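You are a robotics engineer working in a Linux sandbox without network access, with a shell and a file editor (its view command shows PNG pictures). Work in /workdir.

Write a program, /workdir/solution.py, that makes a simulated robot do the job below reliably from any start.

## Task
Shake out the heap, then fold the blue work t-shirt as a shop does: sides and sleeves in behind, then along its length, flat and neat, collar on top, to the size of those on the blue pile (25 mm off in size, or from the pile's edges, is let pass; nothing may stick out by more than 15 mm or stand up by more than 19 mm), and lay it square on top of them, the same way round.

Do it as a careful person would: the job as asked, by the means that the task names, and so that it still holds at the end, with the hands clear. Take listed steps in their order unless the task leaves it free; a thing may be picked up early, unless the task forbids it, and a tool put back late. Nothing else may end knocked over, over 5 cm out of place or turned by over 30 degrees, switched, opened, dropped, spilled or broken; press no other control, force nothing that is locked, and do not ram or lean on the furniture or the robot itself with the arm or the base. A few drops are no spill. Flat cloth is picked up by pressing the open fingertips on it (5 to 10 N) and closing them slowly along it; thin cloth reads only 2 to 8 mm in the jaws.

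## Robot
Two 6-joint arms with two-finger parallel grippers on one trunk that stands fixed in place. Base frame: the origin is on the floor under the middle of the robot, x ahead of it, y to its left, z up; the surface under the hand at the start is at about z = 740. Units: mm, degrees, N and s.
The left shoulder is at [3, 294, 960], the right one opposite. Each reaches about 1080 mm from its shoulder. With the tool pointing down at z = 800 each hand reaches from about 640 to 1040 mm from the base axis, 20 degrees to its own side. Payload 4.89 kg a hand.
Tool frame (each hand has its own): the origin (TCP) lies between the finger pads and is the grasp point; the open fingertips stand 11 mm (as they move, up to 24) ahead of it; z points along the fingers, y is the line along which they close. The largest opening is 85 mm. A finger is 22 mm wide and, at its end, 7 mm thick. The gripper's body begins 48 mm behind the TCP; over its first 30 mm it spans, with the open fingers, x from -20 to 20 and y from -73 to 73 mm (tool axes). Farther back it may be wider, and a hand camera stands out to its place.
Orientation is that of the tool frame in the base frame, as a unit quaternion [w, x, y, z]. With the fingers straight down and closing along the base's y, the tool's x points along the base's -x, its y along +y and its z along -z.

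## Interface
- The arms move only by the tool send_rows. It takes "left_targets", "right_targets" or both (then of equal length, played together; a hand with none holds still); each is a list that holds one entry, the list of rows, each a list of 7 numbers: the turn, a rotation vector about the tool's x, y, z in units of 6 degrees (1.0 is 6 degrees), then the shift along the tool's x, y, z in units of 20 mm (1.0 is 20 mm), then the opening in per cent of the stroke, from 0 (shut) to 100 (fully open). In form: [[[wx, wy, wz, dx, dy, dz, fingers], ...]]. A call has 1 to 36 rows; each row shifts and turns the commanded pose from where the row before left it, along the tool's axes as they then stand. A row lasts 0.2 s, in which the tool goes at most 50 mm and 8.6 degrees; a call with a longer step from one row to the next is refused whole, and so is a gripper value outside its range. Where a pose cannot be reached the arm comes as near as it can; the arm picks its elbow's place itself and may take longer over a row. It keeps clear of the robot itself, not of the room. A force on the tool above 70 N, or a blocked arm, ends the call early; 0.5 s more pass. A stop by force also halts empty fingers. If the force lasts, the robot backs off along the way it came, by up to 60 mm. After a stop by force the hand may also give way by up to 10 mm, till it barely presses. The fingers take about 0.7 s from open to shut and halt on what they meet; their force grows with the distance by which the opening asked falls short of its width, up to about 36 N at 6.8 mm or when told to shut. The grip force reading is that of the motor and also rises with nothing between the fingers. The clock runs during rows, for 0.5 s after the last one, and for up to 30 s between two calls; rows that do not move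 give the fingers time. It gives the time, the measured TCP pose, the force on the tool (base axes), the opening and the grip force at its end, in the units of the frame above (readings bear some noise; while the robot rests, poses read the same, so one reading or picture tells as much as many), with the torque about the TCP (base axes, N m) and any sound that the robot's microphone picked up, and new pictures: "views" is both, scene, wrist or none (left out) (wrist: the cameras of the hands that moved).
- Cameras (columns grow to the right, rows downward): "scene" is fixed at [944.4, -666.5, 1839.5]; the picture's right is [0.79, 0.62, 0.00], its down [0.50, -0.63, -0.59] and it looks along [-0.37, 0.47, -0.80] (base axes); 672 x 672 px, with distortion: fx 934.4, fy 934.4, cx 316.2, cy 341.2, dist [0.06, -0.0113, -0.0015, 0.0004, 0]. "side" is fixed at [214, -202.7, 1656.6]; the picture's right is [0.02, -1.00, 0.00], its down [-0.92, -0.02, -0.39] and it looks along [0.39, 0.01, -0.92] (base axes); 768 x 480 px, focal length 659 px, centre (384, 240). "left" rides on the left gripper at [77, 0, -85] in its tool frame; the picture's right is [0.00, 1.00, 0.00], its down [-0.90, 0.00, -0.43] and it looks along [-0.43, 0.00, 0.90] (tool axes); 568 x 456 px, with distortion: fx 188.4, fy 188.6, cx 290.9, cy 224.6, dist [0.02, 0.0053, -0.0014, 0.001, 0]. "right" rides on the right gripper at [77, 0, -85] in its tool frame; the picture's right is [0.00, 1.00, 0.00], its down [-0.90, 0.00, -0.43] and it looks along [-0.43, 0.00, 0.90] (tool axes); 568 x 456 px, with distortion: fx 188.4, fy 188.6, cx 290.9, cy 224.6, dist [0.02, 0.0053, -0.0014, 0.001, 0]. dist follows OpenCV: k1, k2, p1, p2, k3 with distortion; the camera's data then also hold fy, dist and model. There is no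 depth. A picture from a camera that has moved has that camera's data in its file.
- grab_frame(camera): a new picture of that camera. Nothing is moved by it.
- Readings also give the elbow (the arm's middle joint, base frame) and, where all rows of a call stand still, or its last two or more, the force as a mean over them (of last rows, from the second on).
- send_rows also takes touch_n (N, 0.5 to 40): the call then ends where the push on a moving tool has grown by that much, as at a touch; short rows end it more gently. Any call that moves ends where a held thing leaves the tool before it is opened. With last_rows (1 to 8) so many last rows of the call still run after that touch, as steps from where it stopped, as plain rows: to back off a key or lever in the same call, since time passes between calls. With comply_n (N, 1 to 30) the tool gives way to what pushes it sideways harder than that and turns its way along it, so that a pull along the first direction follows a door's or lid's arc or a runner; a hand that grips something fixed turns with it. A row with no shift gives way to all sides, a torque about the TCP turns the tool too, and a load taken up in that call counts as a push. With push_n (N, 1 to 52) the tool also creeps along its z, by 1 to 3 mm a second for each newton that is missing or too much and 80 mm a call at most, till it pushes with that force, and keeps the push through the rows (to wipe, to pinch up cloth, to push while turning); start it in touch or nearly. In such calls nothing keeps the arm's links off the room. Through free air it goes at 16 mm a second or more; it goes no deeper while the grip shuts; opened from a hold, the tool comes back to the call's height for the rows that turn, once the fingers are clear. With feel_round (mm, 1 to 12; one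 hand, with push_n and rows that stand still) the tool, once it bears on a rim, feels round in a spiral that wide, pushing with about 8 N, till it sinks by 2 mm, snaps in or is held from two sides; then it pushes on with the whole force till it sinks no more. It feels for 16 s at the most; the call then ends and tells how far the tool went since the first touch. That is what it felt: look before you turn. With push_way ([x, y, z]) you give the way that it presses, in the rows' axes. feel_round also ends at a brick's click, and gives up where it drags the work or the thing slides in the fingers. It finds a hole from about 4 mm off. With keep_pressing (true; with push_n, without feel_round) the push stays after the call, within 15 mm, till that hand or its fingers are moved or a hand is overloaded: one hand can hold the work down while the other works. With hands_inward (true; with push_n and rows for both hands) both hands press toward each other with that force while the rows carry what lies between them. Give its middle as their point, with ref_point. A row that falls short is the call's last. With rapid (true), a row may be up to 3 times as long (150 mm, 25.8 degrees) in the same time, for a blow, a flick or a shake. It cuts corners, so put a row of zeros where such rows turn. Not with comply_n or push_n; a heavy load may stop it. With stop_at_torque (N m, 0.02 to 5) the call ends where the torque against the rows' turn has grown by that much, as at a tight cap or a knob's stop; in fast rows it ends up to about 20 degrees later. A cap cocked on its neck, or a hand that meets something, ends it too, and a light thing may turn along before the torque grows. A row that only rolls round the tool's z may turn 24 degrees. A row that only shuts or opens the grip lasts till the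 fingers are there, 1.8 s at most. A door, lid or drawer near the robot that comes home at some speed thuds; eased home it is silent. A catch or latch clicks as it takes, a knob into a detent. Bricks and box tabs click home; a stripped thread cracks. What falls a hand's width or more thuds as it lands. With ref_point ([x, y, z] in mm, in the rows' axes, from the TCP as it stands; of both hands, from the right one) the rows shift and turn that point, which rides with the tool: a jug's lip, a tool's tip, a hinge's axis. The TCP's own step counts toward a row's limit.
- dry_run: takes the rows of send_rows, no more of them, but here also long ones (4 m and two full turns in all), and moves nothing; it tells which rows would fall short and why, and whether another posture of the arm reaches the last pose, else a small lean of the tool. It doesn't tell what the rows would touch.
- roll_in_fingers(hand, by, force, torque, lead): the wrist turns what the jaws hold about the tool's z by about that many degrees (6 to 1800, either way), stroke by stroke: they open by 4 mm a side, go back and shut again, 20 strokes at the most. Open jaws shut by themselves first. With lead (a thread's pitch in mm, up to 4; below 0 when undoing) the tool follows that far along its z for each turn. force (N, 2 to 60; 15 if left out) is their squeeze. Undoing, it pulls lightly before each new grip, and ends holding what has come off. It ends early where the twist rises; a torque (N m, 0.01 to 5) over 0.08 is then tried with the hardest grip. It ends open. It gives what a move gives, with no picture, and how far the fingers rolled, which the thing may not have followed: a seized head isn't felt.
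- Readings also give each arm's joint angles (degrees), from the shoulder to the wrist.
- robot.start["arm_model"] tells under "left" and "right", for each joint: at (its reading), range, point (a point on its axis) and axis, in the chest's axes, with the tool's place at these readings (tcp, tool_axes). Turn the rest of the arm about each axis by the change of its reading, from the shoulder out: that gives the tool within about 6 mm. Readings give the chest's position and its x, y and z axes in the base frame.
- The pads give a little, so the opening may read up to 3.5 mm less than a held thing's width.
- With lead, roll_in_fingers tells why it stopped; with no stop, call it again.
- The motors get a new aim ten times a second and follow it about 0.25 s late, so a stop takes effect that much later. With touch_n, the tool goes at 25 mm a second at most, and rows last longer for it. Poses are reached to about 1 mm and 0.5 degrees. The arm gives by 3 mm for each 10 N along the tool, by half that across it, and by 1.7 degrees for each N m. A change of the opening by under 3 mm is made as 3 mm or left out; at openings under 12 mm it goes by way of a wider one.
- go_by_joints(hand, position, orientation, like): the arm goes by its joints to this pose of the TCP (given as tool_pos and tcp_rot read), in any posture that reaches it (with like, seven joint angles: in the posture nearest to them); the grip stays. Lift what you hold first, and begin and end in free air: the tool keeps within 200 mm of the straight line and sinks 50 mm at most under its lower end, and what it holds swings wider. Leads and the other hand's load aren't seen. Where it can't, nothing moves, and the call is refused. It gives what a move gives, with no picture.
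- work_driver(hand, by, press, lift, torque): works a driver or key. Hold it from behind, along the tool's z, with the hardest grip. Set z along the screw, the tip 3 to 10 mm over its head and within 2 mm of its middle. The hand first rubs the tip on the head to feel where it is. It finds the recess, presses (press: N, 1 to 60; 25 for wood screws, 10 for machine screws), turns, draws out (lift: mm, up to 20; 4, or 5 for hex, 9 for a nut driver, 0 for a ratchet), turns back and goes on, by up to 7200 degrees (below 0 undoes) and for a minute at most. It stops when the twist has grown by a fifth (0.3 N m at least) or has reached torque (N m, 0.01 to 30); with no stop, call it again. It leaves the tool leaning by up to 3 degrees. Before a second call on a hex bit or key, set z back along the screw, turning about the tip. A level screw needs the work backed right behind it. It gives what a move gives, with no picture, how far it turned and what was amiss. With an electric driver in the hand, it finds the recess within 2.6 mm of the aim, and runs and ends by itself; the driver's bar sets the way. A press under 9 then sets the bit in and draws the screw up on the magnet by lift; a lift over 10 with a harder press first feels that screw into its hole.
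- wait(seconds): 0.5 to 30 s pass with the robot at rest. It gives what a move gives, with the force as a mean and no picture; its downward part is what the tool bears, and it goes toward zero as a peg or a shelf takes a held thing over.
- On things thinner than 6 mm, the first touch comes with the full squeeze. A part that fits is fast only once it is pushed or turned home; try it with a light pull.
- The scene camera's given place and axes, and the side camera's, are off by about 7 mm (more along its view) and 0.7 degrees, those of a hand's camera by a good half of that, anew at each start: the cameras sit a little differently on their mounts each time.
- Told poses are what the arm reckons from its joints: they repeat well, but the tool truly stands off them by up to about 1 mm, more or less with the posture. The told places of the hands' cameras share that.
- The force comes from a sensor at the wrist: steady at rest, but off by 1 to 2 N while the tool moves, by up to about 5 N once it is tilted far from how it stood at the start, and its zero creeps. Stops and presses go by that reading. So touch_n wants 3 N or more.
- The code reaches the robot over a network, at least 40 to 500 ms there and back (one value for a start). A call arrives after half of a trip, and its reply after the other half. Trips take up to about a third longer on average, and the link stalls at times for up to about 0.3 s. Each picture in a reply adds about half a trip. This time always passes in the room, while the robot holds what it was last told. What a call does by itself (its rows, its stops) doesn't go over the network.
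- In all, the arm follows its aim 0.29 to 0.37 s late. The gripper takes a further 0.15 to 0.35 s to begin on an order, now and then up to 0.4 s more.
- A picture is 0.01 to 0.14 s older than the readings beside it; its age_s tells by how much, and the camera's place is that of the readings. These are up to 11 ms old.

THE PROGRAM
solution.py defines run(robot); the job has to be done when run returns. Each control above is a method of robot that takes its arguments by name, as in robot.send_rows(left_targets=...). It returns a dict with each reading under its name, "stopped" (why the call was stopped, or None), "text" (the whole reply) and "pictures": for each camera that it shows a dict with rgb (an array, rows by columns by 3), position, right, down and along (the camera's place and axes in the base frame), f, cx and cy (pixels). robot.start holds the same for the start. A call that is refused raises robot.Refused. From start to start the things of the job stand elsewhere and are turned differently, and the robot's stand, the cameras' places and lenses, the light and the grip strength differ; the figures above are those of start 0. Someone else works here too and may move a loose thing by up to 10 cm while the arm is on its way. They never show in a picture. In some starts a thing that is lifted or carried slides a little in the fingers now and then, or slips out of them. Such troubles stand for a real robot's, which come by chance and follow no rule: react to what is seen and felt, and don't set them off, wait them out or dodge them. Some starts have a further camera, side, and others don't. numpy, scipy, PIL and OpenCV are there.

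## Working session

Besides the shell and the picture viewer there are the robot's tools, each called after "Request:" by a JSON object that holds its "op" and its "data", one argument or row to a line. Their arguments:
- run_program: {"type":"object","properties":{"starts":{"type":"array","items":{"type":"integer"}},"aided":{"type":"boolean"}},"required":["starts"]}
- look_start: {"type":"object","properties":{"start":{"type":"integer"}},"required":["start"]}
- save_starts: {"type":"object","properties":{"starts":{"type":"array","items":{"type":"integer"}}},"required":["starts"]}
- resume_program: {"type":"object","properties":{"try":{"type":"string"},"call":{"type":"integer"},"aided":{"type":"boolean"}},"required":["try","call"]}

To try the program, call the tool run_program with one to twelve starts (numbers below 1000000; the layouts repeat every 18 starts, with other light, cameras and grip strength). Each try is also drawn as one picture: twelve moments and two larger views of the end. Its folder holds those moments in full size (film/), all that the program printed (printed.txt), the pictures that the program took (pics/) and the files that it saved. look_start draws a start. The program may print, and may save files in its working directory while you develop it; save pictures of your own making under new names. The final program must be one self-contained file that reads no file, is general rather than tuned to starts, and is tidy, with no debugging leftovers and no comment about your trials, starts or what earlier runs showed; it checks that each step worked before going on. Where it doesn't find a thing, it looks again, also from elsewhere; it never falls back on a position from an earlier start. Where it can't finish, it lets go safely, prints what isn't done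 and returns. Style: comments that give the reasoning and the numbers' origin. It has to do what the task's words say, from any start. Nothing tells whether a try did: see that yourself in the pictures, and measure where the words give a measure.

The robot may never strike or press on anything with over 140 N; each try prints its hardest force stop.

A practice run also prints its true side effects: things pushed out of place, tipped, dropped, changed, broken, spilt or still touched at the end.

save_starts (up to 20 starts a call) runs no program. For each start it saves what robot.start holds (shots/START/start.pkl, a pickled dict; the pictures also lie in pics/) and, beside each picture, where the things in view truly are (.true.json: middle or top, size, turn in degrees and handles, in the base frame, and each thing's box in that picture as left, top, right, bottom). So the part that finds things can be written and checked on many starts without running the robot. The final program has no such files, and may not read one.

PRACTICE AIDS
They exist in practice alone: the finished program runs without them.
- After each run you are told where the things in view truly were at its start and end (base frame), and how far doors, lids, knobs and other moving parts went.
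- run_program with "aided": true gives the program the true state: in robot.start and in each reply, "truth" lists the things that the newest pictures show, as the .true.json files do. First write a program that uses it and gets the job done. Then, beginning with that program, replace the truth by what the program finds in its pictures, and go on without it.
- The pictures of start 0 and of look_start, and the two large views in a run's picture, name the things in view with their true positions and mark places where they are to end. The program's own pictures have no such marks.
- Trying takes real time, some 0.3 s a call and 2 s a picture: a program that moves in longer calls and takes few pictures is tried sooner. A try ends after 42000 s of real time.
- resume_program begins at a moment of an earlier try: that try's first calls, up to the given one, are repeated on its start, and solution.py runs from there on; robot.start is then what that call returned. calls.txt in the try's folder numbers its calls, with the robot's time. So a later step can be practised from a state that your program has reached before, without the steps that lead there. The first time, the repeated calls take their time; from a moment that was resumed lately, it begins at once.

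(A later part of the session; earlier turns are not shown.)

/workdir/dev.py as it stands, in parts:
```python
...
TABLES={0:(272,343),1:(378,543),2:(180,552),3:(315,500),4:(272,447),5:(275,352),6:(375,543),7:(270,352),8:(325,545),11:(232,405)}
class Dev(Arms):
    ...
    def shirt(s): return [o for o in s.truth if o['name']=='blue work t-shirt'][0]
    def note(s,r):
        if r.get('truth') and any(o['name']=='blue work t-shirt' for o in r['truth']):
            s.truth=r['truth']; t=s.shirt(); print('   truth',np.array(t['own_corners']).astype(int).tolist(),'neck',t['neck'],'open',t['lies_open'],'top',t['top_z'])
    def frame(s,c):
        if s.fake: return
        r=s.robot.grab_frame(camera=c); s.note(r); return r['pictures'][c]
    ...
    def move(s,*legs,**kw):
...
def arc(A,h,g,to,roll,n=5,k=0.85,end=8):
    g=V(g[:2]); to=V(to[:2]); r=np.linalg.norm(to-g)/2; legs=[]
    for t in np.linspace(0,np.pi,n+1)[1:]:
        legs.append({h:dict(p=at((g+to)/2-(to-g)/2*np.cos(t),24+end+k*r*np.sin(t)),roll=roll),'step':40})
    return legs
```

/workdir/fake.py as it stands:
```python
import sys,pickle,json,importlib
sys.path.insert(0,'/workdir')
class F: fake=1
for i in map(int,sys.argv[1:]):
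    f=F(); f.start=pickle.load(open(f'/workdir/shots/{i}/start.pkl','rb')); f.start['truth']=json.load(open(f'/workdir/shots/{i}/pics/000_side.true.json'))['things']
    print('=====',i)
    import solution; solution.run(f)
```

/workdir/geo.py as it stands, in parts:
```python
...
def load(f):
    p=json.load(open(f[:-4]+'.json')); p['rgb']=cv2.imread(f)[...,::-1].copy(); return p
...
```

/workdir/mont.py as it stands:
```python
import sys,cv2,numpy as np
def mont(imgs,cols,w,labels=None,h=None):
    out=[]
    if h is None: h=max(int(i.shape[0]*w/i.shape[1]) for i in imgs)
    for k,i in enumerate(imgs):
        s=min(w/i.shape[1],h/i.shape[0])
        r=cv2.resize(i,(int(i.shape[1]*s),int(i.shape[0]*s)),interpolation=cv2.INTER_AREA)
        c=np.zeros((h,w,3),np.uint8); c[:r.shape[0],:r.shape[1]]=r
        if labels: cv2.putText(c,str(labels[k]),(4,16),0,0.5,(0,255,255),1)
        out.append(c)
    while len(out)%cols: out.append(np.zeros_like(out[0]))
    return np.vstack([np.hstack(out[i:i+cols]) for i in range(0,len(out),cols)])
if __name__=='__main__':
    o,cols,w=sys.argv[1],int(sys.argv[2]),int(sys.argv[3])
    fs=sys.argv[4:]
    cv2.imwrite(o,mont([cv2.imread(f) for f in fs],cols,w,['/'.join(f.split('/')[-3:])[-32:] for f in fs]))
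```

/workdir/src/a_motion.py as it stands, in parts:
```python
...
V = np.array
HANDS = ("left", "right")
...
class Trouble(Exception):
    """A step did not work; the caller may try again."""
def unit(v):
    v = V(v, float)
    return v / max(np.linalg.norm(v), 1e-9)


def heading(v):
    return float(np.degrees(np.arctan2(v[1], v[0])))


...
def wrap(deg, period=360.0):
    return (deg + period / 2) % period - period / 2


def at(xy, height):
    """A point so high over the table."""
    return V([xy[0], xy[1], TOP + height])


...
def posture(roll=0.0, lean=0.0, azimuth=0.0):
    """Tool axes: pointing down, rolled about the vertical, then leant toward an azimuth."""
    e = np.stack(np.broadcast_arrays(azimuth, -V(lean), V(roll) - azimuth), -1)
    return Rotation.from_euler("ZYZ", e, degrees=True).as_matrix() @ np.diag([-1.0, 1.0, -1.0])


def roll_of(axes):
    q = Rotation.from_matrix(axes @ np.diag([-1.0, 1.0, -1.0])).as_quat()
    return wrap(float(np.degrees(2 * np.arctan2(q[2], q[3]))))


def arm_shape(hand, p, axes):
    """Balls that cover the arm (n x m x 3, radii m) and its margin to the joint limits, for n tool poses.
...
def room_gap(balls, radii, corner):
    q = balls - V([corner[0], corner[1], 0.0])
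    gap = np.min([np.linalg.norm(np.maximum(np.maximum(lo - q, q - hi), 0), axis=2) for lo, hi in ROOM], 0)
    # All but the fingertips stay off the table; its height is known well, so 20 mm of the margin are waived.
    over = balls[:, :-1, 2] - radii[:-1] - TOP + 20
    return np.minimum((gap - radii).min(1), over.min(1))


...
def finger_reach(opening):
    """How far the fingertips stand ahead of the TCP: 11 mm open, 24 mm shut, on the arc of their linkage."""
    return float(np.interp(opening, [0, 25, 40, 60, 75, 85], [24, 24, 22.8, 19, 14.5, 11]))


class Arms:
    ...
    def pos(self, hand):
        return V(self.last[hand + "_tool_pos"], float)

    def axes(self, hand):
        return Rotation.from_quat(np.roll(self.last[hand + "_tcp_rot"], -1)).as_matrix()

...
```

View /workdir/runs/009_start3/film.png

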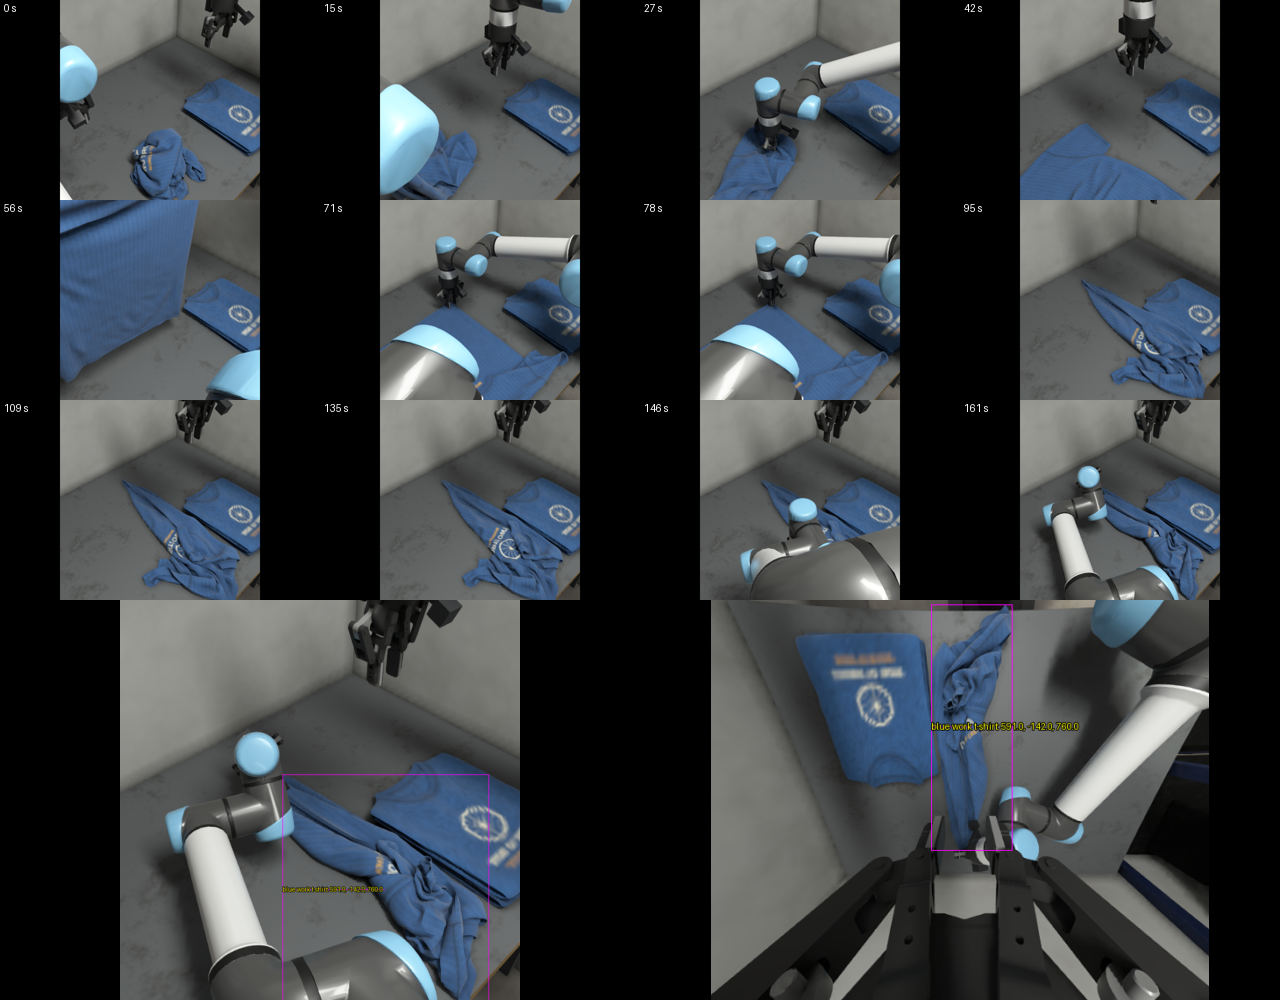

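```bash
cd /workdir && python3 mont.py v/m.png 3 568 runs/009_start3/pics/031_left.png runs/009_start3/pics/033_left.png runs/009_start3/pics/035_left.png runs/009_start3/pics/031_right.png runs/009_start3/pics/033_right.png runs/009_start3/pics/035_right.png; grep -l push_n runs/*/printed.txt; for r in 005_start3 006_start3 007_start3; do echo == $r; cut -c1-220 runs/$r/printed.txt | head -40; done
```

```text
== 005_start3
start 19:08:48
-- 12 rows, real 18.6 clock 3.1  []
   left want [ 420.  461. 1000.] is [ 420.5  460.8 1000.2] rerr 0.2 F [-2.3, 2.7, -4.3] w 85.1 0.0
   right want [464. -38. 785.] is [463.8 -37.9 784.8] rerr 0.1 F [0.1, 0.1, 0.5] w 59.2 0.2
   truth [[440.0, 61.0, 742.0], [570.0, 59.0, 741.0], [445.0, -54.0, 741.0], [490.0, 117.0, 741.0]] neck [687.0, 3.0, 745.0] open 0.13 top 875.0
-- 7 rows, real 54.1 clock 5.1 stopped in row 7 (right hand): the force on the tool changed by as much as was asked; the commanded pose now lies on the row's line, as far along as the tool got []
   right want [464. -38. 750.] is [464.4 -37.7 761.1] rerr 0.3 F [-0.1, -0.3, 1.5] w 59.5 0.2
   truth [[440.0, 61.0, 742.0], [570.0, 59.0, 741.0], [445.0, -54.0, 741.0], [490.0, 117.0, 741.0]] neck [687.0, 3.0, 745.0] open 0.13 top 872.0
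-- 8 rows, real 110.8 clock 9.3  []
   right want [464. -38. 761.] is [466.4 -36.5 766.2] rerr 0.3 F [0.7, 1.1, 6.9] w 4.8 36.3
   truth [[440.0, 61.0, 742.0], [570.0, 59.0, 742.0], [465.0, -37.0, 741.0], [490.0, 117.0, 741.0]] neck [687.0, 3.0, 746.0] open 0.13 top 872.0
-- 26 rows, real 176.8 clock 15.2  []
   right want [ 577.  141. 1720.] is [ 578.9  139.6 1716.6] rerr 0.5 F [-3.5, 1.2, -0.2] w 4.5 37.1
   truth [[500.0, 165.0, 1041.0], [657.0, 151.0, 1267.0], [600.0, 154.0, 1722.0], [669.0, 208.0, 1107.0]] neck [577.0, 115.0, 1421.0] open 0.07 top 1747.0
   truth [[496.0, 157.0, 1042.0], [657.0, 151.0, 1267.0], [600.0, 154.0, 1721.0], [664.0, 205.0, 1106.0]] neck [578.0, 115.0, 1421.0] open 0.07 top 1747.0
   truth [[496.0, 155.0, 1042.0], [658.0, 152.0, 1267.0], [600.0, 154.0, 1721.0], [663.0, 206.0, 1106.0]] neck [579.0, 115.0, 1421.0] open 0.07 top 1747.0
   truth [[498.0, 156.0, 1042.0], [659.0, 154.0, 1267.0], [600.0, 154.0, 1721.0], [664.0, 209.0, 1107.0]] neck [580.0, 117.0, 1420.0] open 0.07 top 1747.0
end 19:15:01
== 006_start3
start 19:17:34
-- 16 rows, real 9.3 clock 3.9  []
   left want [ 565.  400. 1140.] is [ 565.2  399.7 1140.1] rerr 0.1 F [0.8, -0.3, -0.2] w 85.1 0.1
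   right want [459. -42. 762.] is [459.9 -40.8 765.6] rerr 0.5 F [0.1, 1.1, 8.8] w 38.7 1.0
   truth [[440.0, 61.0, 742.0], [570.0, 59.0, 742.0], [445.0, -53.0, 741.0], [490.0, 117.0, 741.0]] neck [687.0, 3.0, 745.0] open 0.13 top 876.0
-- 5 rows, real 31.5 clock 6.8  []
   right want [459. -42. 764.] is [460.2 -41.9 766.9] rerr 0.5 F [1.9, 2.8, 16.3] w 4.8 36.9
   truth [[440.0, 61.0, 742.0], [570.0, 58.0, 741.0], [459.0, -43.0, 741.0], [490.0, 117.0, 741.0]] neck [686.0, 2.0, 746.0] open 0.13 top 873.0
-- 34 rows, real 88.0 clock 14.2  []
   left want [ 615.  270. 1040.] is [ 614.7  269.6 1040.2] rerr 0.2 F [-0.5, -0.1, 0.0] w 38.1 0.1
   right want [ 615. -100. 1070.] is [ 616.4  -99.6 1062.2] rerr 0.7 F [-0.3, 0.7, -0.8] w 4.5 37.1
   truth [[508.0, 310.0, 742.0], [659.0, 148.0, 742.0], [625.0, -95.0, 1037.0], [707.0, 313.0, 741.0]] neck [639.0, 7.0, 742.0] open 0.2 top 1059.0
-- 8 rows, real 27.7 clock 16.5  []
   left want [513. 293. 762.] is [512.7 292.3 765.1] rerr 0.4 F [-1.5, 0.3, 8.1] w 38.4 0.8
   truth [[509.0, 309.0, 741.0], [659.0, 148.0, 742.0], [625.0, -95.0, 1037.0], [707.0, 313.0, 741.0]] neck [639.0, 6.0, 742.0] open 0.21 top 1059.0
-- 5 rows, real 39.5 clock 19.8  []
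   left want [513. 293. 764.] is [513.6 291.7 766.8] rerr 0.2 F [2.3, -1.6, 7.0] w 3.5 36.4
   truth [[515.0, 295.0, 740.0], [659.0, 148.0, 742.0], [625.0, -95.0, 1037.0], [707.0, 313.0, 741.0]] neck [639.0, 6.0, 742.0] open 0.2 top 1059.0
-- 13 rows, real 37.7 clock 23.1  []
   left want [ 645.  460. 1300.] is [ 647.8  461.5 1293.1] rerr 0.4 F [-0.7, 0.8, -2.1] w 3.5 37.0
   right want [ 645. -170. 1300.] is [ 646.2 -169.8 1299.4] rerr 0.6 F [0.5, 0.8, -1.5] w 4.5 36.8
   truth [[652.0, 466.0, 1255.0], [659.0, 212.0, 937.0], [656.0, -168.0, 1275.0], [706.0, 256.0, 781.0]] neck [661.0, -80.0, 943.0] open 0.14 top 1296.0
-- 6 rows, real 21.8 clock 25.1  []
   left want [ 645.  495. 1300.] is [ 645.1  494.7 1300.2] rerr 0.4 F [-0.3, 0.2, -2.6] w 3.5 36.5
   right want [ 645. -205. 1300.] is [ 645.2 -205.3 1299.6] rerr 0.1 F [0.1, 1.6, -1.1] w 4.5 36.7
   truth [[649.0, 498.0, 1263.0], [653.0, 206.0, 973.0], [655.0, -203.0, 1275.0], [696.0, 260.0, 805.0]] neck [659.0, -83.0, 953.0] open 0.12 top 1297.0
   truth [[649.0, 498.0, 1263.0], [653.0, 206.0, 974.0], [655.0, -203.0, 1275.0], [696.0, 260.0, 805.0]] neck [660.0, -83.0, 953.0] open 0.12 top 1297.0
-- 16 rows, real 28.5 clock 27.8 stopped in row 10 (left hand): the force on the tool passed its limit at 190 N (the readings are from after the stop); the commanded pose is now the measured one []
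   left want [935. 490. 800.] is [ 662.   491.4 1040.1] rerr 14.3 F [-0.8, 1.4, -0.2] w 3.5 36.7
   right want [ 935. -200.  800.] is [ 664.  -197.3 1039.8] rerr 14.6 F [-1.6, 1.6, -0.6] w 4.5 36.6
   truth [[665.0, 496.0, 1002.0], [617.0, 200.0, 758.0], [672.0, -197.0, 1014.0], [669.0, 250.0, 742.0]] neck [604.0, -85.0, 742.0] open 0.22 top 1035.0
   truth [[664.0, 496.0, 1001.0], [617.0, 200.0, 758.0], [673.0, -198.0, 1012.0], [669.0, 250.0, 742.0]] neck [606.0, -85.0, 742.0] open 0.24 top 1033.0
-- 21 rows, real 11.9 clock 29.5 stopped in row 2 (left hand): the force on the tool passed its limit at 81 N (the readings are from after the stop); the commanded pose is now the measured one []
   left want [ 665.  400. 1240.] is [ 664.9  492.1 1037.2] rerr 21.1 F [-18.5, 5.6, 3.9] w 3.5 36.3
   right want [ 665. -150. 1240.] is [ 676.2 -198.2 1026.9] rerr 20.6 F [0.6, 2.1, -2.6] w 4.5 36.7
   truth [[668.0, 497.0, 1000.0], [620.0, 201.0, 756.0], [684.0, -197.0, 1001.0], [669.0, 250.0, 741.0]] neck [617.0, -83.0, 742.0] open 0.24 top 1032.0
end 19:22:40
== 007_start3
start 19:41:50
-- rows 16 {'room': 69, 'limits': 174, 'arms': 298} cpu 0.04 maxlean {'left': 0, 'right': 0}
-- rows 5 {'room': 72, 'limits': 174, 'arms': 301} cpu 0.01 maxlean {'left': 0}
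-- rows 40 {'room': 69, 'limits': 112, 'arms': 248} cpu 0.09 maxlean {'left': 72, 'right': 0}
-- rows 10 {'room': 71, 'limits': 210, 'arms': 358} cpu 0.01 maxlean {'right': 0}
-- rows 5 {'room': 72, 'limits': 210, 'arms': 362} cpu 0.01 maxlean {'right': 0}
-- rows 14 {'room': 66, 'limits': 124, 'arms': 361} cpu 0.04 maxlean {'left': 12, 'right': 0}
-- rows 6 {'room': 40, 'limits': 125, 'arms': 444} cpu 0.01 maxlean {'left': 12, 'right': 0}
-- rows 38 {'room': 9, 'limits': 44, 'arms': 398} cpu 0.09 maxlean {'left': 36, 'right': 24}
-- rows 16 {'room': 71, 'limits': 86, 'arms': 373} cpu 0.01 maxlean {'right': 0}
-- rows 5 {'room': 72, 'limits': 100, 'arms': 376} cpu 0.01 maxlean {'right': 0}
-- rows 18 {'room': 66, 'limits': 44, 'arms': 374} cpu 0.04 maxlean {'left': 12, 'right': 12}
-- rows 6 {'room': 33, 'limits': 79, 'arms': 444} cpu 0.01 maxlean {'left': 12, 'right': 12}
-- rows 28 {'room': 17, 'limits': 41, 'arms': 436} cpu 0.07 maxlean {'left': 72, 'right': 60}
-- rows 15 {'room': 78, 'limits': 41, 'arms': 356} cpu 0.03 maxlean {'left': 0, 'right': 0}
end 19:41:50
```

View /workdir/v/m.png

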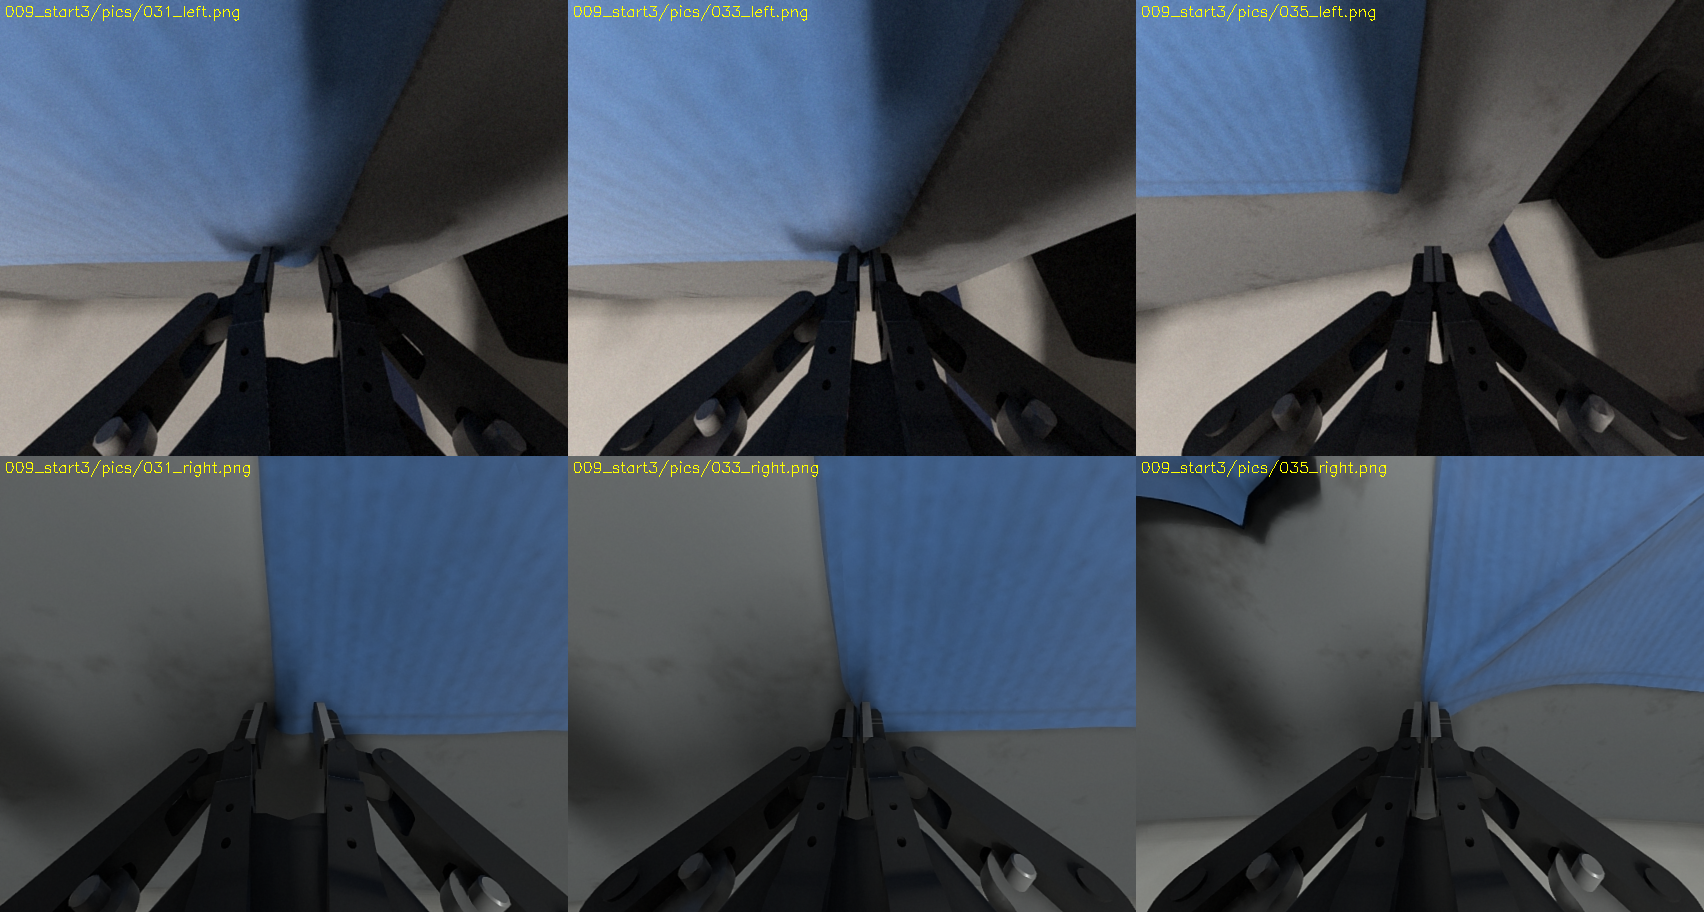

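```bash
cd /workdir && cat > v/zones.py <<'EOF'
import sys; sys.path.insert(0,'/workdir')
from dev import *
import json
for i in range(18):
    t=json.load(open(f'/workdir/shots/{i}/pics/000_side.true.json'))['things'] if os.path.exists(f'/workdir/shots/{i}/pics/000_side.true.json') else json.load(open(f'/workdir/shots/{i}/pics/000_scene.true.json'))['things']
    p=[o for o in t if o['name'].startswith('folded')]
    s=[o for o in t if o['name'].startswith('blue work')]
    print(i,TABLES.get(i),[{k:v for k,v in o.items() if k in('middle','center','centre','yaw','turn','yaw_deg')} for o in p][:1] , s[0].get('own_corners') if s else None)
print(p[0]); print(s[0])
for c in ((380,543),(272,343),(180,552)):
  for h in HANDS:
    print(c,h)
    for x in range(750,-1,-75):
        row=''
        for y in range(0,-1101,-50):
            best='  .'
            for l in (0,12,24,36):
                az=np.arange(-180,180,20.)
                ax=posture(0*az,l+0*az,az)
                b,r,m=arm_shape(h,V([c[0]+x,c[1]+y,765.]),ax)
                ok=(room_gap(b,r,c)>15)&(m>15)
                if ok.any(): best='%3d'%l; break
            row+=best
        print('%4d'%x,row)
EOF
python3 v/zones.py
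```

```text
0 (272, 343) [{'centre': [537.0, -450.0, 769.0], 'yaw': -95.0}] [[414.0, -121.0, 742.0], [540.0, -155.0, 741.0], [390.0, -234.0, 741.0], [477.0, -79.0, 741.0]]
1 (378, 543) [{'centre': [619.0, -309.0, 769.0], 'yaw': -92.0}] [[587.0, 36.0, 742.0], [711.0, 74.0, 742.0], [628.0, -72.0, 741.0], [617.0, 105.0, 741.0]]
2 (180, 552) [{'centre': [409.0, -303.0, 769.0], 'yaw': -94.0}] [[373.0, 85.0, 742.0], [503.0, 97.0, 742.0], [391.0, -29.0, 741.0], [418.0, 146.0, 741.0]]
3 (315, 500) [{'centre': [555.0, -354.0, 769.0], 'yaw': -89.0}] [[440.0, 61.0, 742.0], [570.0, 59.0, 742.0], [445.0, -54.0, 741.0], [490.0, 117.0, 741.0]]
4 (272, 447) [{'centre': [496.0, -375.0, 769.0], 'yaw': -90.0}] [[421.0, -80.0, 742.0], [550.0, -64.0, 741.0], [442.0, -194.0, 741.0], [463.0, -18.0, 741.0]]
5 (275, 352) [{'centre': [530.0, -496.0, 769.0], 'yaw': -88.0}] [[413.0, -200.0, 742.0], [541.0, -174.0, 741.0], [444.0, -312.0, 741.0], [450.0, -134.0, 741.0]]
6 (375, 543) [{'centre': [629.0, -303.0, 769.0], 'yaw': -95.0}] [[562.0, 46.0, 742.0], [692.0, 37.0, 741.0], [562.0, -70.0, 741.0], [616.0, 99.0, 741.0]]
7 (270, 352) [{'centre': [541.0, -549.0, 769.0], 'yaw': -102.0}] [[494.0, -180.0, 742.0], [624.0, -175.0, 742.0], [506.0, -295.0, 741.0], [541.0, -121.0, 741.0]]
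8 (325, 545) [{'centre': [590.0, -349.0, 769.0], 'yaw': -77.0}] [[584.0, 78.0, 742.0], [707.0, 35.0, 742.0], [553.0, -34.0, 741.0], [650.0, 115.0, 741.0]]
9 None [{'centre': [523.0, -349.0, 769.0], 'yaw': -87.0}] [[436.0, -74.0, 742.0], [565.0, -88.0, 741.0], [431.0, -190.0, 741.0], [491.0, -23.0, 741.0]]
10 None [{'centre': [578.0, -330.0, 769.0], 'yaw': -80.0}] [[508.0, 72.0, 742.0], [638.0, 64.0, 742.0], [508.0, -44.0, 741.0], [561.0, 126.0, 741.0]]
11 (232, 405) [{'centre': [439.0, -493.0, 769.0], 'yaw': -89.0}] [[335.0, -158.0, 742.0], [463.0, -131.0, 742.0], [366.0, -269.0, 741.0], [372.0, -92.0, 741.0]]
12 None [{'centre': [446.0, -572.0, 769.0], 'yaw': -87.0}] [[359.0, -273.0, 742.0], [474.0, -211.0, 742.0], [420.0, -371.0, 741.0], [376.0, -199.0, 741.0]]
13 None [{'centre': [577.0, -324.0, 769.0], 'yaw': -83.0}] [[552.0, 49.0, 742.0], [683.0, 44.0, 742.0], [555.0, -67.0, 741.0], [604.0, 104.0, 741.0]]
14 None [{'centre': [468.0, -309.0, 769.0], 'yaw': -96.0}] [[396.0, 34.0, 742.0], [524.0, 59.0, 742.0], [426.0, -78.0, 741.0], [434.0, 99.0, 741.0]]
15 None [{'centre': [516.0, -371.0, 769.0], 'yaw': -98.0}] [[453.0, -38.0, 742.0], [580.0, -65.0, 742.0], [435.0, -152.0, 741.0], [513.0, 7.0, 741.0]]
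16 None [{'centre': [465.0, -510.0, 769.0], 'yaw': -86.0}] [[373.0, -47.0, 742.0], [503.0, -60.0, 742.0], [369.0, -163.0, 741.0], [428.0, 4.0, 741.0]]
17 None [{'centre': [627.0, -258.0, 769.0], 'yaw': -99.0}] [[557.0, 53.0, 742.0], [681.0, 14.0, 742.0], [529.0, -59.0, 741.0], [621.0, 93.0, 741.0]]
{'name': 'folded blue work t-shirt', 'centre': [627.0, -258.0, 769.0], 'size': [286.0, 372.0, 20.0], 'yaw': -99.0, 'tilt': 0, 'foot_top_z': [760.0, 779.0], 'box': [452, 217, 699, 480]}
{'name': 'blue work t-shirt', 'centre': [664.0, 1.0, 780.0], 'corners': [[747.0, 71.0, 741.0], [591.0, 116.0, 754.0], [528.0, -59.0, 750.0], [772.0, -80.0, 742.0]], 'top_z': 877.0, 'own_corners': [[557.0, 53.0, 742.0], [681.0, 14.0, 742.0], [529.0, -59.0, 741.0], [621.0, 93.0, 741.0]], 'lies_open': 0.13, 'neck': [778.0, -72.0, 745.0], 'box': [329, 192, 498, 366]}
(380, 543) left
 750   .  .  .  .  .  .  .  .  .  .  .  .  .  .  .  .  .  .  .  .  .  .  .
 675   .  .  . 36 24 24 36 36 36  .  .  .  .  .  .  .  .  .  .  .  .  .  .
 600   .  . 24 12 12 12 12 12 12 24 24 36 36  .  .  .  .  .  .  .  .  .  .
 525   .  . 24 12  0  0  0  0  0  0 12 12 24 24 36  .  .  .  .  .  .  .  .
 450   . 36 12 12  0  0  0  0  0  0  0  0  0 12 12 24 36  .  .  .  .  .  .
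 375   . 36  0  0  0  0  0  0  0  0  0  0  0  0  0 12 24 24  .  .  .  .  .
 300  12  0  0  0  0  0  0  0  0  0  0  0  0  0  0  0 12 12 24 36  .  .  .
 225   0  0  0  0  0  0  0  0  0  0  0  0  0  0  0  0  0  0 12 24 36  .  .
 150   0  0  0  0  0  0  0  0  0  0  0  0  0  0  0  0  0  0  0 12 24  .  .
  75   0  0  0  0  0  0  0  0  0  0  0  0  0  0  0  0  0  0  0 12 12 36  .
   0   0  0  0  0  0  0  0  0  0  0  0  0  0  0  0  0  0  0  0  0 12 24  .
(380, 543) right
 750   .  .  .  .  .  .  .  .  .  .  .  .  .  .  .  .  .  .  .  .  .  .  .
 675   .  .  .  .  .  .  .  .  .  .  .  .  .  . 36 36 36 24 24 24 36  .  .
 600   .  .  .  .  .  .  .  .  .  . 36 36 24 24 12 12 12 12 12 12 24 36  .
 525   .  .  .  .  .  .  .  . 36 24 12 12 12  0  0  0  0  0  0 12 24 36  .
 450   .  .  .  .  .  . 36 24 12 12  0  0  0  0  0  0  0  0  0 12 24 36  .
 375   .  .  .  . 36 24 12 12  0  0  0  0  0  0  0  0  0  0  0  0 12 36  .
 300   .  .  . 36 24 12  0  0  0  0  0  0  0  0  0  0  0  0  0  0 12 24  .
 225   .  . 36 24 12  0  0  0  0  0  0  0  0  0  0  0  0  0  0  0 12 24  .
 150   . 36 24 12  0  0  0  0  0  0  0  0  0  0  0  0  0  0  0  0 12 24  .
  75   . 24 12  0  0  0  0  0  0  0  0  0  0  0  0  0  0  0  0  0 12 24  .
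   0  36 24 12  0  0  0  0  0  0  0  0  0  0  0  0  0  0  0  0  0  0 12  .
(272, 343) left
 750   .  .  .  . 36 36 36  .  .  .  .  .  .  .  .  .  .  .  .  .  .  .  .
 675   .  .  . 36 24 12 12 24 36 36  .  .  .  .  .  .  .  .  .  .  .  .  .
 600   .  . 36 24 12  0  0 12 12 24 24 36  .  .  .  .  .  .  .  .  .  .  .
 525   .  . 36 24 12  0  0  0  0  0 12 24 24 36  .  .  .  .  .  .  .  .  .
 450   .  . 24 24 12  0  0  0  0  0  0  0 12 24 36  .  .  .  .  .  .  .  .
 375   . 36  0 12  0  0  0  0  0  0  0  0  0 12 24 36  .  .  .  .  .  .  .
 300  12  0  0  0  0  0  0  0  0  0  0  0  0  0 12 24 36  .  .  .  .  .  .
 225   0  0  0  0  0  0  0  0  0  0  0  0  0  0  0 12 24 36  .  .  .  .  .
 150   0  0  0  0  0  0  0  0  0  0  0  0  0  0  0  0 12 24  .  .  .  .  .
  75   0  0  0  0  0  0  0  0  0  0  0  0  0  0  0  0 12 24 36  .  .  .  .
   0  24 12 12  0  0  0  0  0  0  0  0  0  0  0  0  0  0 12 24  .  .  .  .
(272, 343) right
 750   .  .  .  .  .  .  .  . 36 36 24 24 24 24 12 12 12 24 24 24 24 36  .
 675   .  .  .  .  . 36 24 24 12 12 12  0  0  0  0  0  0  0  0  0 12 24  .
 600   .  .  . 36 24 12 12  0  0  0  0  0  0  0  0  0  0  0  0  0 12 24  .
 525   . 36 24 12 12  0  0  0  0  0  0  0  0  0  0  0  0  0  0  0 12 24  .
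 450   . 36 12  0  0  0  0  0  0  0  0  0  0  0  0  0  0  0  0  0  0 12  .
 375   . 36  0  0  0  0  0  0  0  0  0  0  0  0  0  0  0  0  0  0  0 12  .
 300  12  0  0  0  0  0  0  0  0  0  0  0  0  0  0  0  0  0  0  0  0 12  .
 225   0  0  0  0  0  0  0  0  0  0  0  0  0  0  0  0  0  0  0  0  0  0  .
 150   0  0  0  0  0  0  0  0  0  0  0  0  0  0  0  0  0  0  0  0  0  0  .
  75   0  0  0  0  0  0  0  0  0  0  0  0  0  0  0  0  0  0  0  0  0  0  .
   0   0  0  0  0  0  0  0  0  0  0  0  0 12 12 24 24 24 24 12 12  0  0  .
(180, 552) left
 750   .  . 24 12  0  0  0  0  0 12 12 24 24 36  .  .  .  .  .  .  .  .  .
 675   .  . 24 12  0  0  0  0  0  0  0  0 12 12 24 24 36  .  .  .  .  .  .
 600   .  . 24 12  0  0  0  0  0  0  0  0  0  0 12 12 24 36  .  .  .  .  .
 525   . 36 24 12  0  0  0  0  0  0  0  0  0  0  0  0 12 24 24  .  .  .  .
 450   . 36 12 12  0  0  0  0  0  0  0  0  0  0  0  0  0 12 12 24 36  .  .
 375   . 36  0  0  0  0  0  0  0  0  0  0  0  0  0  0  0  0  0 12 24  .  .
 300  12  0  0  0  0  0  0  0  0  0  0  0  0  0  0  0  0  0  0 12 12 36  .
 225   0  0  0  0  0  0  0  0  0  0  0  0  0  0  0  0  0  0  0  0 12 24  .
 150   0 12 12 12 12  0  0  0  0  0  0  0  0  0  0  0  0  0  0  0  0 12  .
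  75  12 24 24 24 24 24 12  0  0  0  0  0  0  0  0  0  0  0  0  0  0 12  .
   0  24 36  .  . 36 36 24 12  0  0  0  0  0  0  0  0  0  0  0  0  0 12  .
(180, 552) right
 750   .  .  .  .  .  .  .  .  . 36 24 24 12 12  0  0  0  0  0 12 24 36  .
 675   .  .  .  .  .  .  . 36 24 12 12  0  0  0  0  0  0  0  0 12 24 36  .
 600   .  .  .  .  . 36 24 12 12  0  0  0  0  0  0  0  0  0  0 12 24 36  .
 525   .  .  .  . 24 24 12  0  0  0  0  0  0  0  0  0  0  0  0  0 12 36  .
 450   .  .  . 24 12 12  0  0  0  0  0  0  0  0  0  0  0  0  0  0 12 24  .
 375   .  . 24 12 12  0  0  0  0  0  0  0  0  0  0  0  0  0  0  0 12 24  .
 300   . 36 24 12  0  0  0  0  0  0  0  0  0  0  0  0  0  0  0  0 12 24  .
 225  36 24 12  0  0  0  0  0  0  0  0  0  0  0  0  0  0  0  0  0 12 24  .
 150  36 12  0  0  0  0  0  0  0  0  0  0  0  0  0  0  0  0 12 12 12 12  .
  75  24 12  0  0  0  0  0  0  0  0  0  0  0  0  0  0 12 12 24 24 24 24  .
   0  24 12  0  0  0  0  0  0  0  0  0  0  0  0  0 12 24 36 36  .  .  .  .
```

```bash
cd /workdir && cat >> dev.py <<'EOF'

def grip2(A,h,g,out,turns=(0,-22,22,-45,45),other=None,z=0):
    c=[(wrap(out+t+90+k*180),l,t) for t in turns for k in (0,1) for l in (0,-12,12,-24,24,-36,36)]
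    ax=V([posture(r,l,r) for r,l,t in c])
    cost=A.cost(h,at(g,25+z),ax,other)+V([1.5*(l/12)**2+(r/120)**2+(t/45)**2 for r,l,t in c])
    i=int(cost.argmin()); print('   grip',h,V(g),'roll,lean,turn',V(c[i]),'cost',round(cost[i],1)); return ax[i],c[i][1]
def pinch2(A,gs,op=44,z0=0,pre=(),look=False,turns=(0,-22,22,-45,45),push=7):
    ax={h:grip2(A,h,g,c,turns) for h,(g,c) in gs.items()}
    def way(o,dz):
        out={}
        for h,(g,c) in gs.items():
            R,l=ax[h]; tip=at(g,z0+dz+9*abs(np.sin(np.radians(l))))
            out[h]=dict(p=tip-R[:,2]*finger_reach(o),axes=R,open=o)
        return out
    A.move(*pre,way(op,70),way(op,14),dict(way(op,4),rows=1),look=look)
    if A.fake: return
    t=time.time()
    rows=[[0,0,0,0,0,0,o/0.85] for o in (op,op*.66,op*.33,0)]
    A.last=r=A.robot.send_rows(push_n=push,**{h+'_targets':[rows] for h in gs},**(dict(views='wrist') if look else {}))
    for h in gs: A.opening[h]=0.
    print('   close real',round(time.time()-t,1),'clock',r['clock'],r['stopped'],[(h,A.pos(h),r[h+'_force'],r[h+'_gripper_width'],r[h+'_grasp_force']) for h in gs]); A.note(r)
    for k in range(3):
        if min(r[h+'_grasp_force'] for h in gs)>18: break
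        A.last=r=A.robot.send_rows(**{h+'_targets':[[rows[-1]]*3] for h in gs})
        print('   more clock',r['clock'],[(h,r[h+'_force'],r[h+'_gripper_width'],r[h+'_grasp_force']) for h in gs])
    if min(r[h+'_gripper_width'] for h in gs)<0.8: raise Trouble('empty')
def go(A,*legs,**kw):
    r=A.move(*legs,**kw)
    if r.get('stopped'): raise Trouble(r['stopped'])
EOF
cat > solution.py <<'EOF'
import sys; sys.path.insert(0,'/workdir')
from dev import *
def run(robot):
    A=Dev(robot); print('start',time.strftime('%T')); fake=A.fake
    A.corner=X0,YL=(322,500)
    T=lambda x,y,z: V([X0+x,YL-y,740.+z])
    P=lambda *a,**k: dict(p=T(*a),**k)
    pinch2(A,dict(left=(V([848,356]),45),right=(V([872,-78]),-45)),op=46,look=True)
    rl,rr=roll_of(A.axes('left')),roll_of(A.axes('right'))
    c=375; w=224
    go(A,dict(left=P(520,150,120),right=P(540,590,120)),dict(left=P(100,c-w,700),right=P(100,c+w,700)),dict(left=P(-40,c-w,700),right=P(-40,c+w,700)),dict(left={},rows=3),look=True); A.frame('side'); A.frame('scene')
    go(A,dict(left=P(60,c-w,640),right=P(60,c+w,640)),dict(left=P(640,c-w,70),right=P(640,c+w,70)),dict(left=P(680,c-w,30),right=P(680,c+w,30)),look=True); A.frame('side'); A.frame('scene')
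    legs=[]
    for t in np.linspace(0,np.pi,6)[1:]:
        u=138+(w-138)*np.cos(t)*(1 if t<2 else .85); x=680-20*t/np.pi; z=32+70*np.sin(t)
        legs.append(dict(left=P(x,c-u,z),right=P(x,c+u,z),step=30))
    go(A,*legs)
    go(A,dict(left=dict(open=40),right=dict(open=40),rows=3),dict(left=P(640,c-80,120),right=P(640,c+80,120)),dict(left=P(300,200,550,axes=posture()),right=P(300,650,550,axes=posture())),look=True); A.frame('side'); A.frame('scene')
    t=A.shirt(); C=V(t['own_corners'])[:,:2]; N=V(t['neck'][:2])
    if fake: C=V([T(690,660,0),T(690,180,0),T(150,25,0),T(150,725,0)])[:,:2]; N=T(20,375,0)[:2]
    a=V([1.,0]); u=V([0,1.])
    uv=lambda p: V([(p-N)@u,(p-N)@a]); print([uv(k) for k in C])
    for h,s in (('right',-1),('left',1)):
        i=2 if uv(C[2])[0]*s>0 else 3
        inward=unit(N+a*200+u*s*200-C[i])
        g=C[i]+inward*22; to=N+u*s*(280-340)+a*140
        pinch2(A,{h:(g,heading(-inward))},op=40)
        r=roll_of(A.axes(h))
        go(A,*arc(A,h,g,to,r),{h:dict(open=40),'rows':3},{h:dict(p=at(to,100))},{h:P(300,420-s*220,550,axes=posture(),open=40)},look=True)
    A.frame('side'); A.frame('scene')
    if not fake: N=V(A.shirt()['neck'][:2])
    pinch2(A,dict(left=(N+u*115+a*35,180),right=(N-u*115+a*35,180)),op=46,z0=6,turns=(0,),look=True)
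    pc=V([555.,-354]); 
    def pair(m,z,**k): return dict(left=dict(p=at(m+u*115,z)),right=dict(p=at(m-u*115,z)),**k)
    go(A,pair(N+a*40,60),pair(N+a*560,620,step=40),pair(N+a*500,720,step=30),dict(left={},rows=3),look=True); A.frame('side'); A.frame('scene')
    near=pc-a*186
    go(A,pair(near+a*295,730,step=30),dict(left={},rows=4),pair(near+a*295,40+24+640,step=25),pair(near,40+24+345,step=35),pair(near+a*335,40+24+25,step=35),look=True)
    go(A,dict(left=dict(open=40),right=dict(open=40),rows=3),pair(near+a*335,170),dict(left=P(300,450,550,axes=posture()),right=P(300,900,550,axes=posture())),look=True); A.frame('side'); A.frame('scene')
    print('end',time.strftime('%T'))
EOF
python3 fake.py 3
```

```text
===== 3
start 20:48:23
   grip left [848 356] roll,lean,turn [-67. -24. -22.] cost 6.6
   grip right [872 -78] roll,lean,turn [45.  0.  0.] cost 0.1
-- rows 14 {'room': 52, 'limits': 72, 'arms': 236} cpu 0.03 maxlean {'left': 24, 'right': 0}
-- rows 23 {'room': 29, 'limits': 58, 'arms': 247} cpu 0.06 maxlean {'left': 24, 'right': 12}
-- rows 25 {'room': 33, 'limits': 40, 'arms': 254} cpu 0.05 maxlean {'left': 36, 'right': 24}
-- rows 10 {'room': 29, 'limits': 49, 'arms': 40} cpu 0.04 maxlean {'left': 30, 'right': 48}
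-- rows 17 {'room': 29, 'limits': 50, 'arms': 40} cpu 0.04 maxlean {'left': 24, 'right': 48}
[array([-285.,  670.]), array([195., 670.]), array([350., 130.]), array([-350.,  130.])]
   grip right [ 481.3 -205.1] roll,lean,turn [-25.   0.   0.] cost 0.0
-- rows 15 {'room': 75, 'limits': 104, 'arms': 313} cpu 0.01 maxlean {'right': 0}
-- rows 33 {'room': 80, 'limits': 93, 'arms': 151} cpu 0.04 maxlean {'right': 0}
   grip left [481.3 455.1] roll,lean,turn [25.  0.  0.] cost 0.0
-- rows 15 {'room': 75, 'limits': 80, 'arms': 311} cpu 0.01 maxlean {'left': 0}
-- rows 33 {'room': 80, 'limits': 83, 'arms': 201} cpu 0.04 maxlean {'left': 0}
   grip left [377. 240.] roll,lean,turn [-90.   0.   0.] cost 0.6
   grip right [377.  10.] roll,lean,turn [-90.   0.   0.] cost 0.6
-- rows 15 {'room': 80, 'limits': 53, 'arms': 82} cpu 0.03 maxlean {'left': 0, 'right': 0}
-- rows 29 {'room': 31, 'limits': 58, 'arms': 82} cpu 0.06 maxlean {'left': 72, 'right': 84}
-- rows 53 {'room': 42, 'limits': 47, 'arms': 86} cpu 0.09 maxlean {'left': 72, 'right': 70}
-- rows 17 {'room': 42, 'limits': 30, 'arms': 86} cpu 0.03 maxlean {'left': 12, 'right': 12}
end 20:48:23
```

Request:
{"op": "resume_program", "data": {
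  "try": "008_start3",
  "call": 21,
  "aided": true
}}

```text
start 3: the program crashed; ended at 140 s after 25 calls; force stops 0; side effects: work tee is still touched; picture: runs/010_start3/film.png
truly, at the start (base frame, mm): blue work t-shirt middle [557.0, 41.0, 780.0], its own corners (two of the hem, then the upper outer ends) [[440.0, 61.0, 742.0], [570.0, 59.0, 742.0], [445.0, -54.0, 741.0], [490.0, 117.0, 741.0]], the middle of its top edge [687.0, 3.0, 745.0], 13% lying open; folded blue work t-shirt middle [555.0, -354.0, 769.0], turned -89.0 degrees; folded blue work t-shirt middle [561.0, -361.0, 749.0], turned -92.0 degrees
truly, at the end (base frame, mm): blue work t-shirt middle [634.0, 131.0, 757.0], its own corners (two of the hem, then the upper outer ends) [[915.0, 54.0, 756.0], [928.0, 185.0, 767.0], [523.0, 105.0, 754.0], [521.0, 156.0, 749.0]], the middle of its top edge [384.0, 129.0, 742.0], 31% lying open; folded blue work t-shirt middle [555.0, -354.0, 769.0], turned -89.0 degrees; folded blue work t-shirt middle [561.0, -361.0, 749.0], turned -92.0 degrees
  1.6] F [-1.1, -1.0, 6.1] w 40.3 0.7
   truth [[919, 39, 756], [979, 160, 768], [572, 383, 740], [523, 156, 752]] neck [383.0, 126.0, 742.0] open 0.5 top 789.0
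   close real 43.4 clock 125.3 None [('left', array([578. , 359.8, 770.5]), [-0.4, 0.9, 6.0], 5.1, 36.7)]
   truth [[919, 39, 756], [979, 160, 768], [576, 368, 740], [524, 158, 752]] neck [385.0, 128.0, 742.0] open 0.5 top 789.0
-- rows 30 {'room': 80, 'limits': 130, 'arms': 201} cpu 0.04 maxlean {'left': 0}
   real 65.1 clock 133.4  
   left is [ 622.8  301.3 1287.3] err [ 0.8  1.3 -2.7] F [0.0, -0.5, -0.3] w 40.0 0.1
   truth [[915, 54, 756], [928, 185, 767], [523, 105, 754], [521, 156, 749]] neck [384.0, 129.0, 742.0] open 0.31 top 800.0
   truth [[915, 54, 756], [928, 185, 767], [523, 105, 754], [521, 156, 749]] neck [384.0, 129.0, 742.0] open 0.31 top 800.0
   truth [[915, 54, 756], [928, 185, 767], [523, 105, 754], [521, 156, 749]] neck [384.0, 129.0, 742.0] open 0.31 top 800.0
   grip left [419. 244.] roll,lean,turn [-90.   0.   0.] cost 0.6
   grip right [419.  14.] roll,lean,turn [-90.   0.   0.] cost 0.6
-- rows 15 {'room': 80, 'limits': 69, 'arms': 82} cpu 0.04 maxlean {'left': 0, 'right': 0}
   real 7.5 clock 137.3  
   left is [418.9 244.9 772.1] err [-0.1  0.9  0.4] F [-0.6, 0.2, 0.7] w 46.1 0.1
   right is [419.6  15.4 771.3] err [ 0.6  1.4 -0.4] F [0.3, -0.2, 0.4] w 45.6 0.0
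   truth [[915, 54, 756], [928, 185, 767], [523, 105, 754], [521, 156, 749]] neck [384.0, 129.0, 742.0] open 0.31 top 800.0
   close real 33.6 clock 139.7 None [('left', array([418.8, 244.7, 765.6]), [-0.3, -0.2, 0.4], 0.0, 26.9), ('right', array([420. ,  15.7, 764.5]), [0.0, -0.3, 2.8], 0.0, 30.0)]
   truth [[915, 54, 756], [928, 185, 767], [523, 105, 754], [521, 156, 749]] neck [384.0, 129.0, 742.0] open 0.31 top 800.0
Traceback (most recent call last):
  File "solution.py", line 32, in run
    pinch2(A,dict(left=(N+u*115+a*35,180),right=(N-u*115+a*35,180)),op=46,z0=6,turns=(0,),look=True)
    ~~~~~~^^^^^^^^^^^^^^^^^^^^^^^^^^^^^^^^^^^^^^^^^^^^^^^^^^^^^^^^^^^^^^^^^^^^^^^^^^^^^^^^^^^^^^^^^^
  File "/workdir/dev.py", line 77, in pinch2
    if min(r[h+'_gripper_width'] for h in gs)<0.8: raise Trouble('empty')
                                                   ^^^^^^^^^^^^^^^^^^^^^^
dev.Trouble: empty
```

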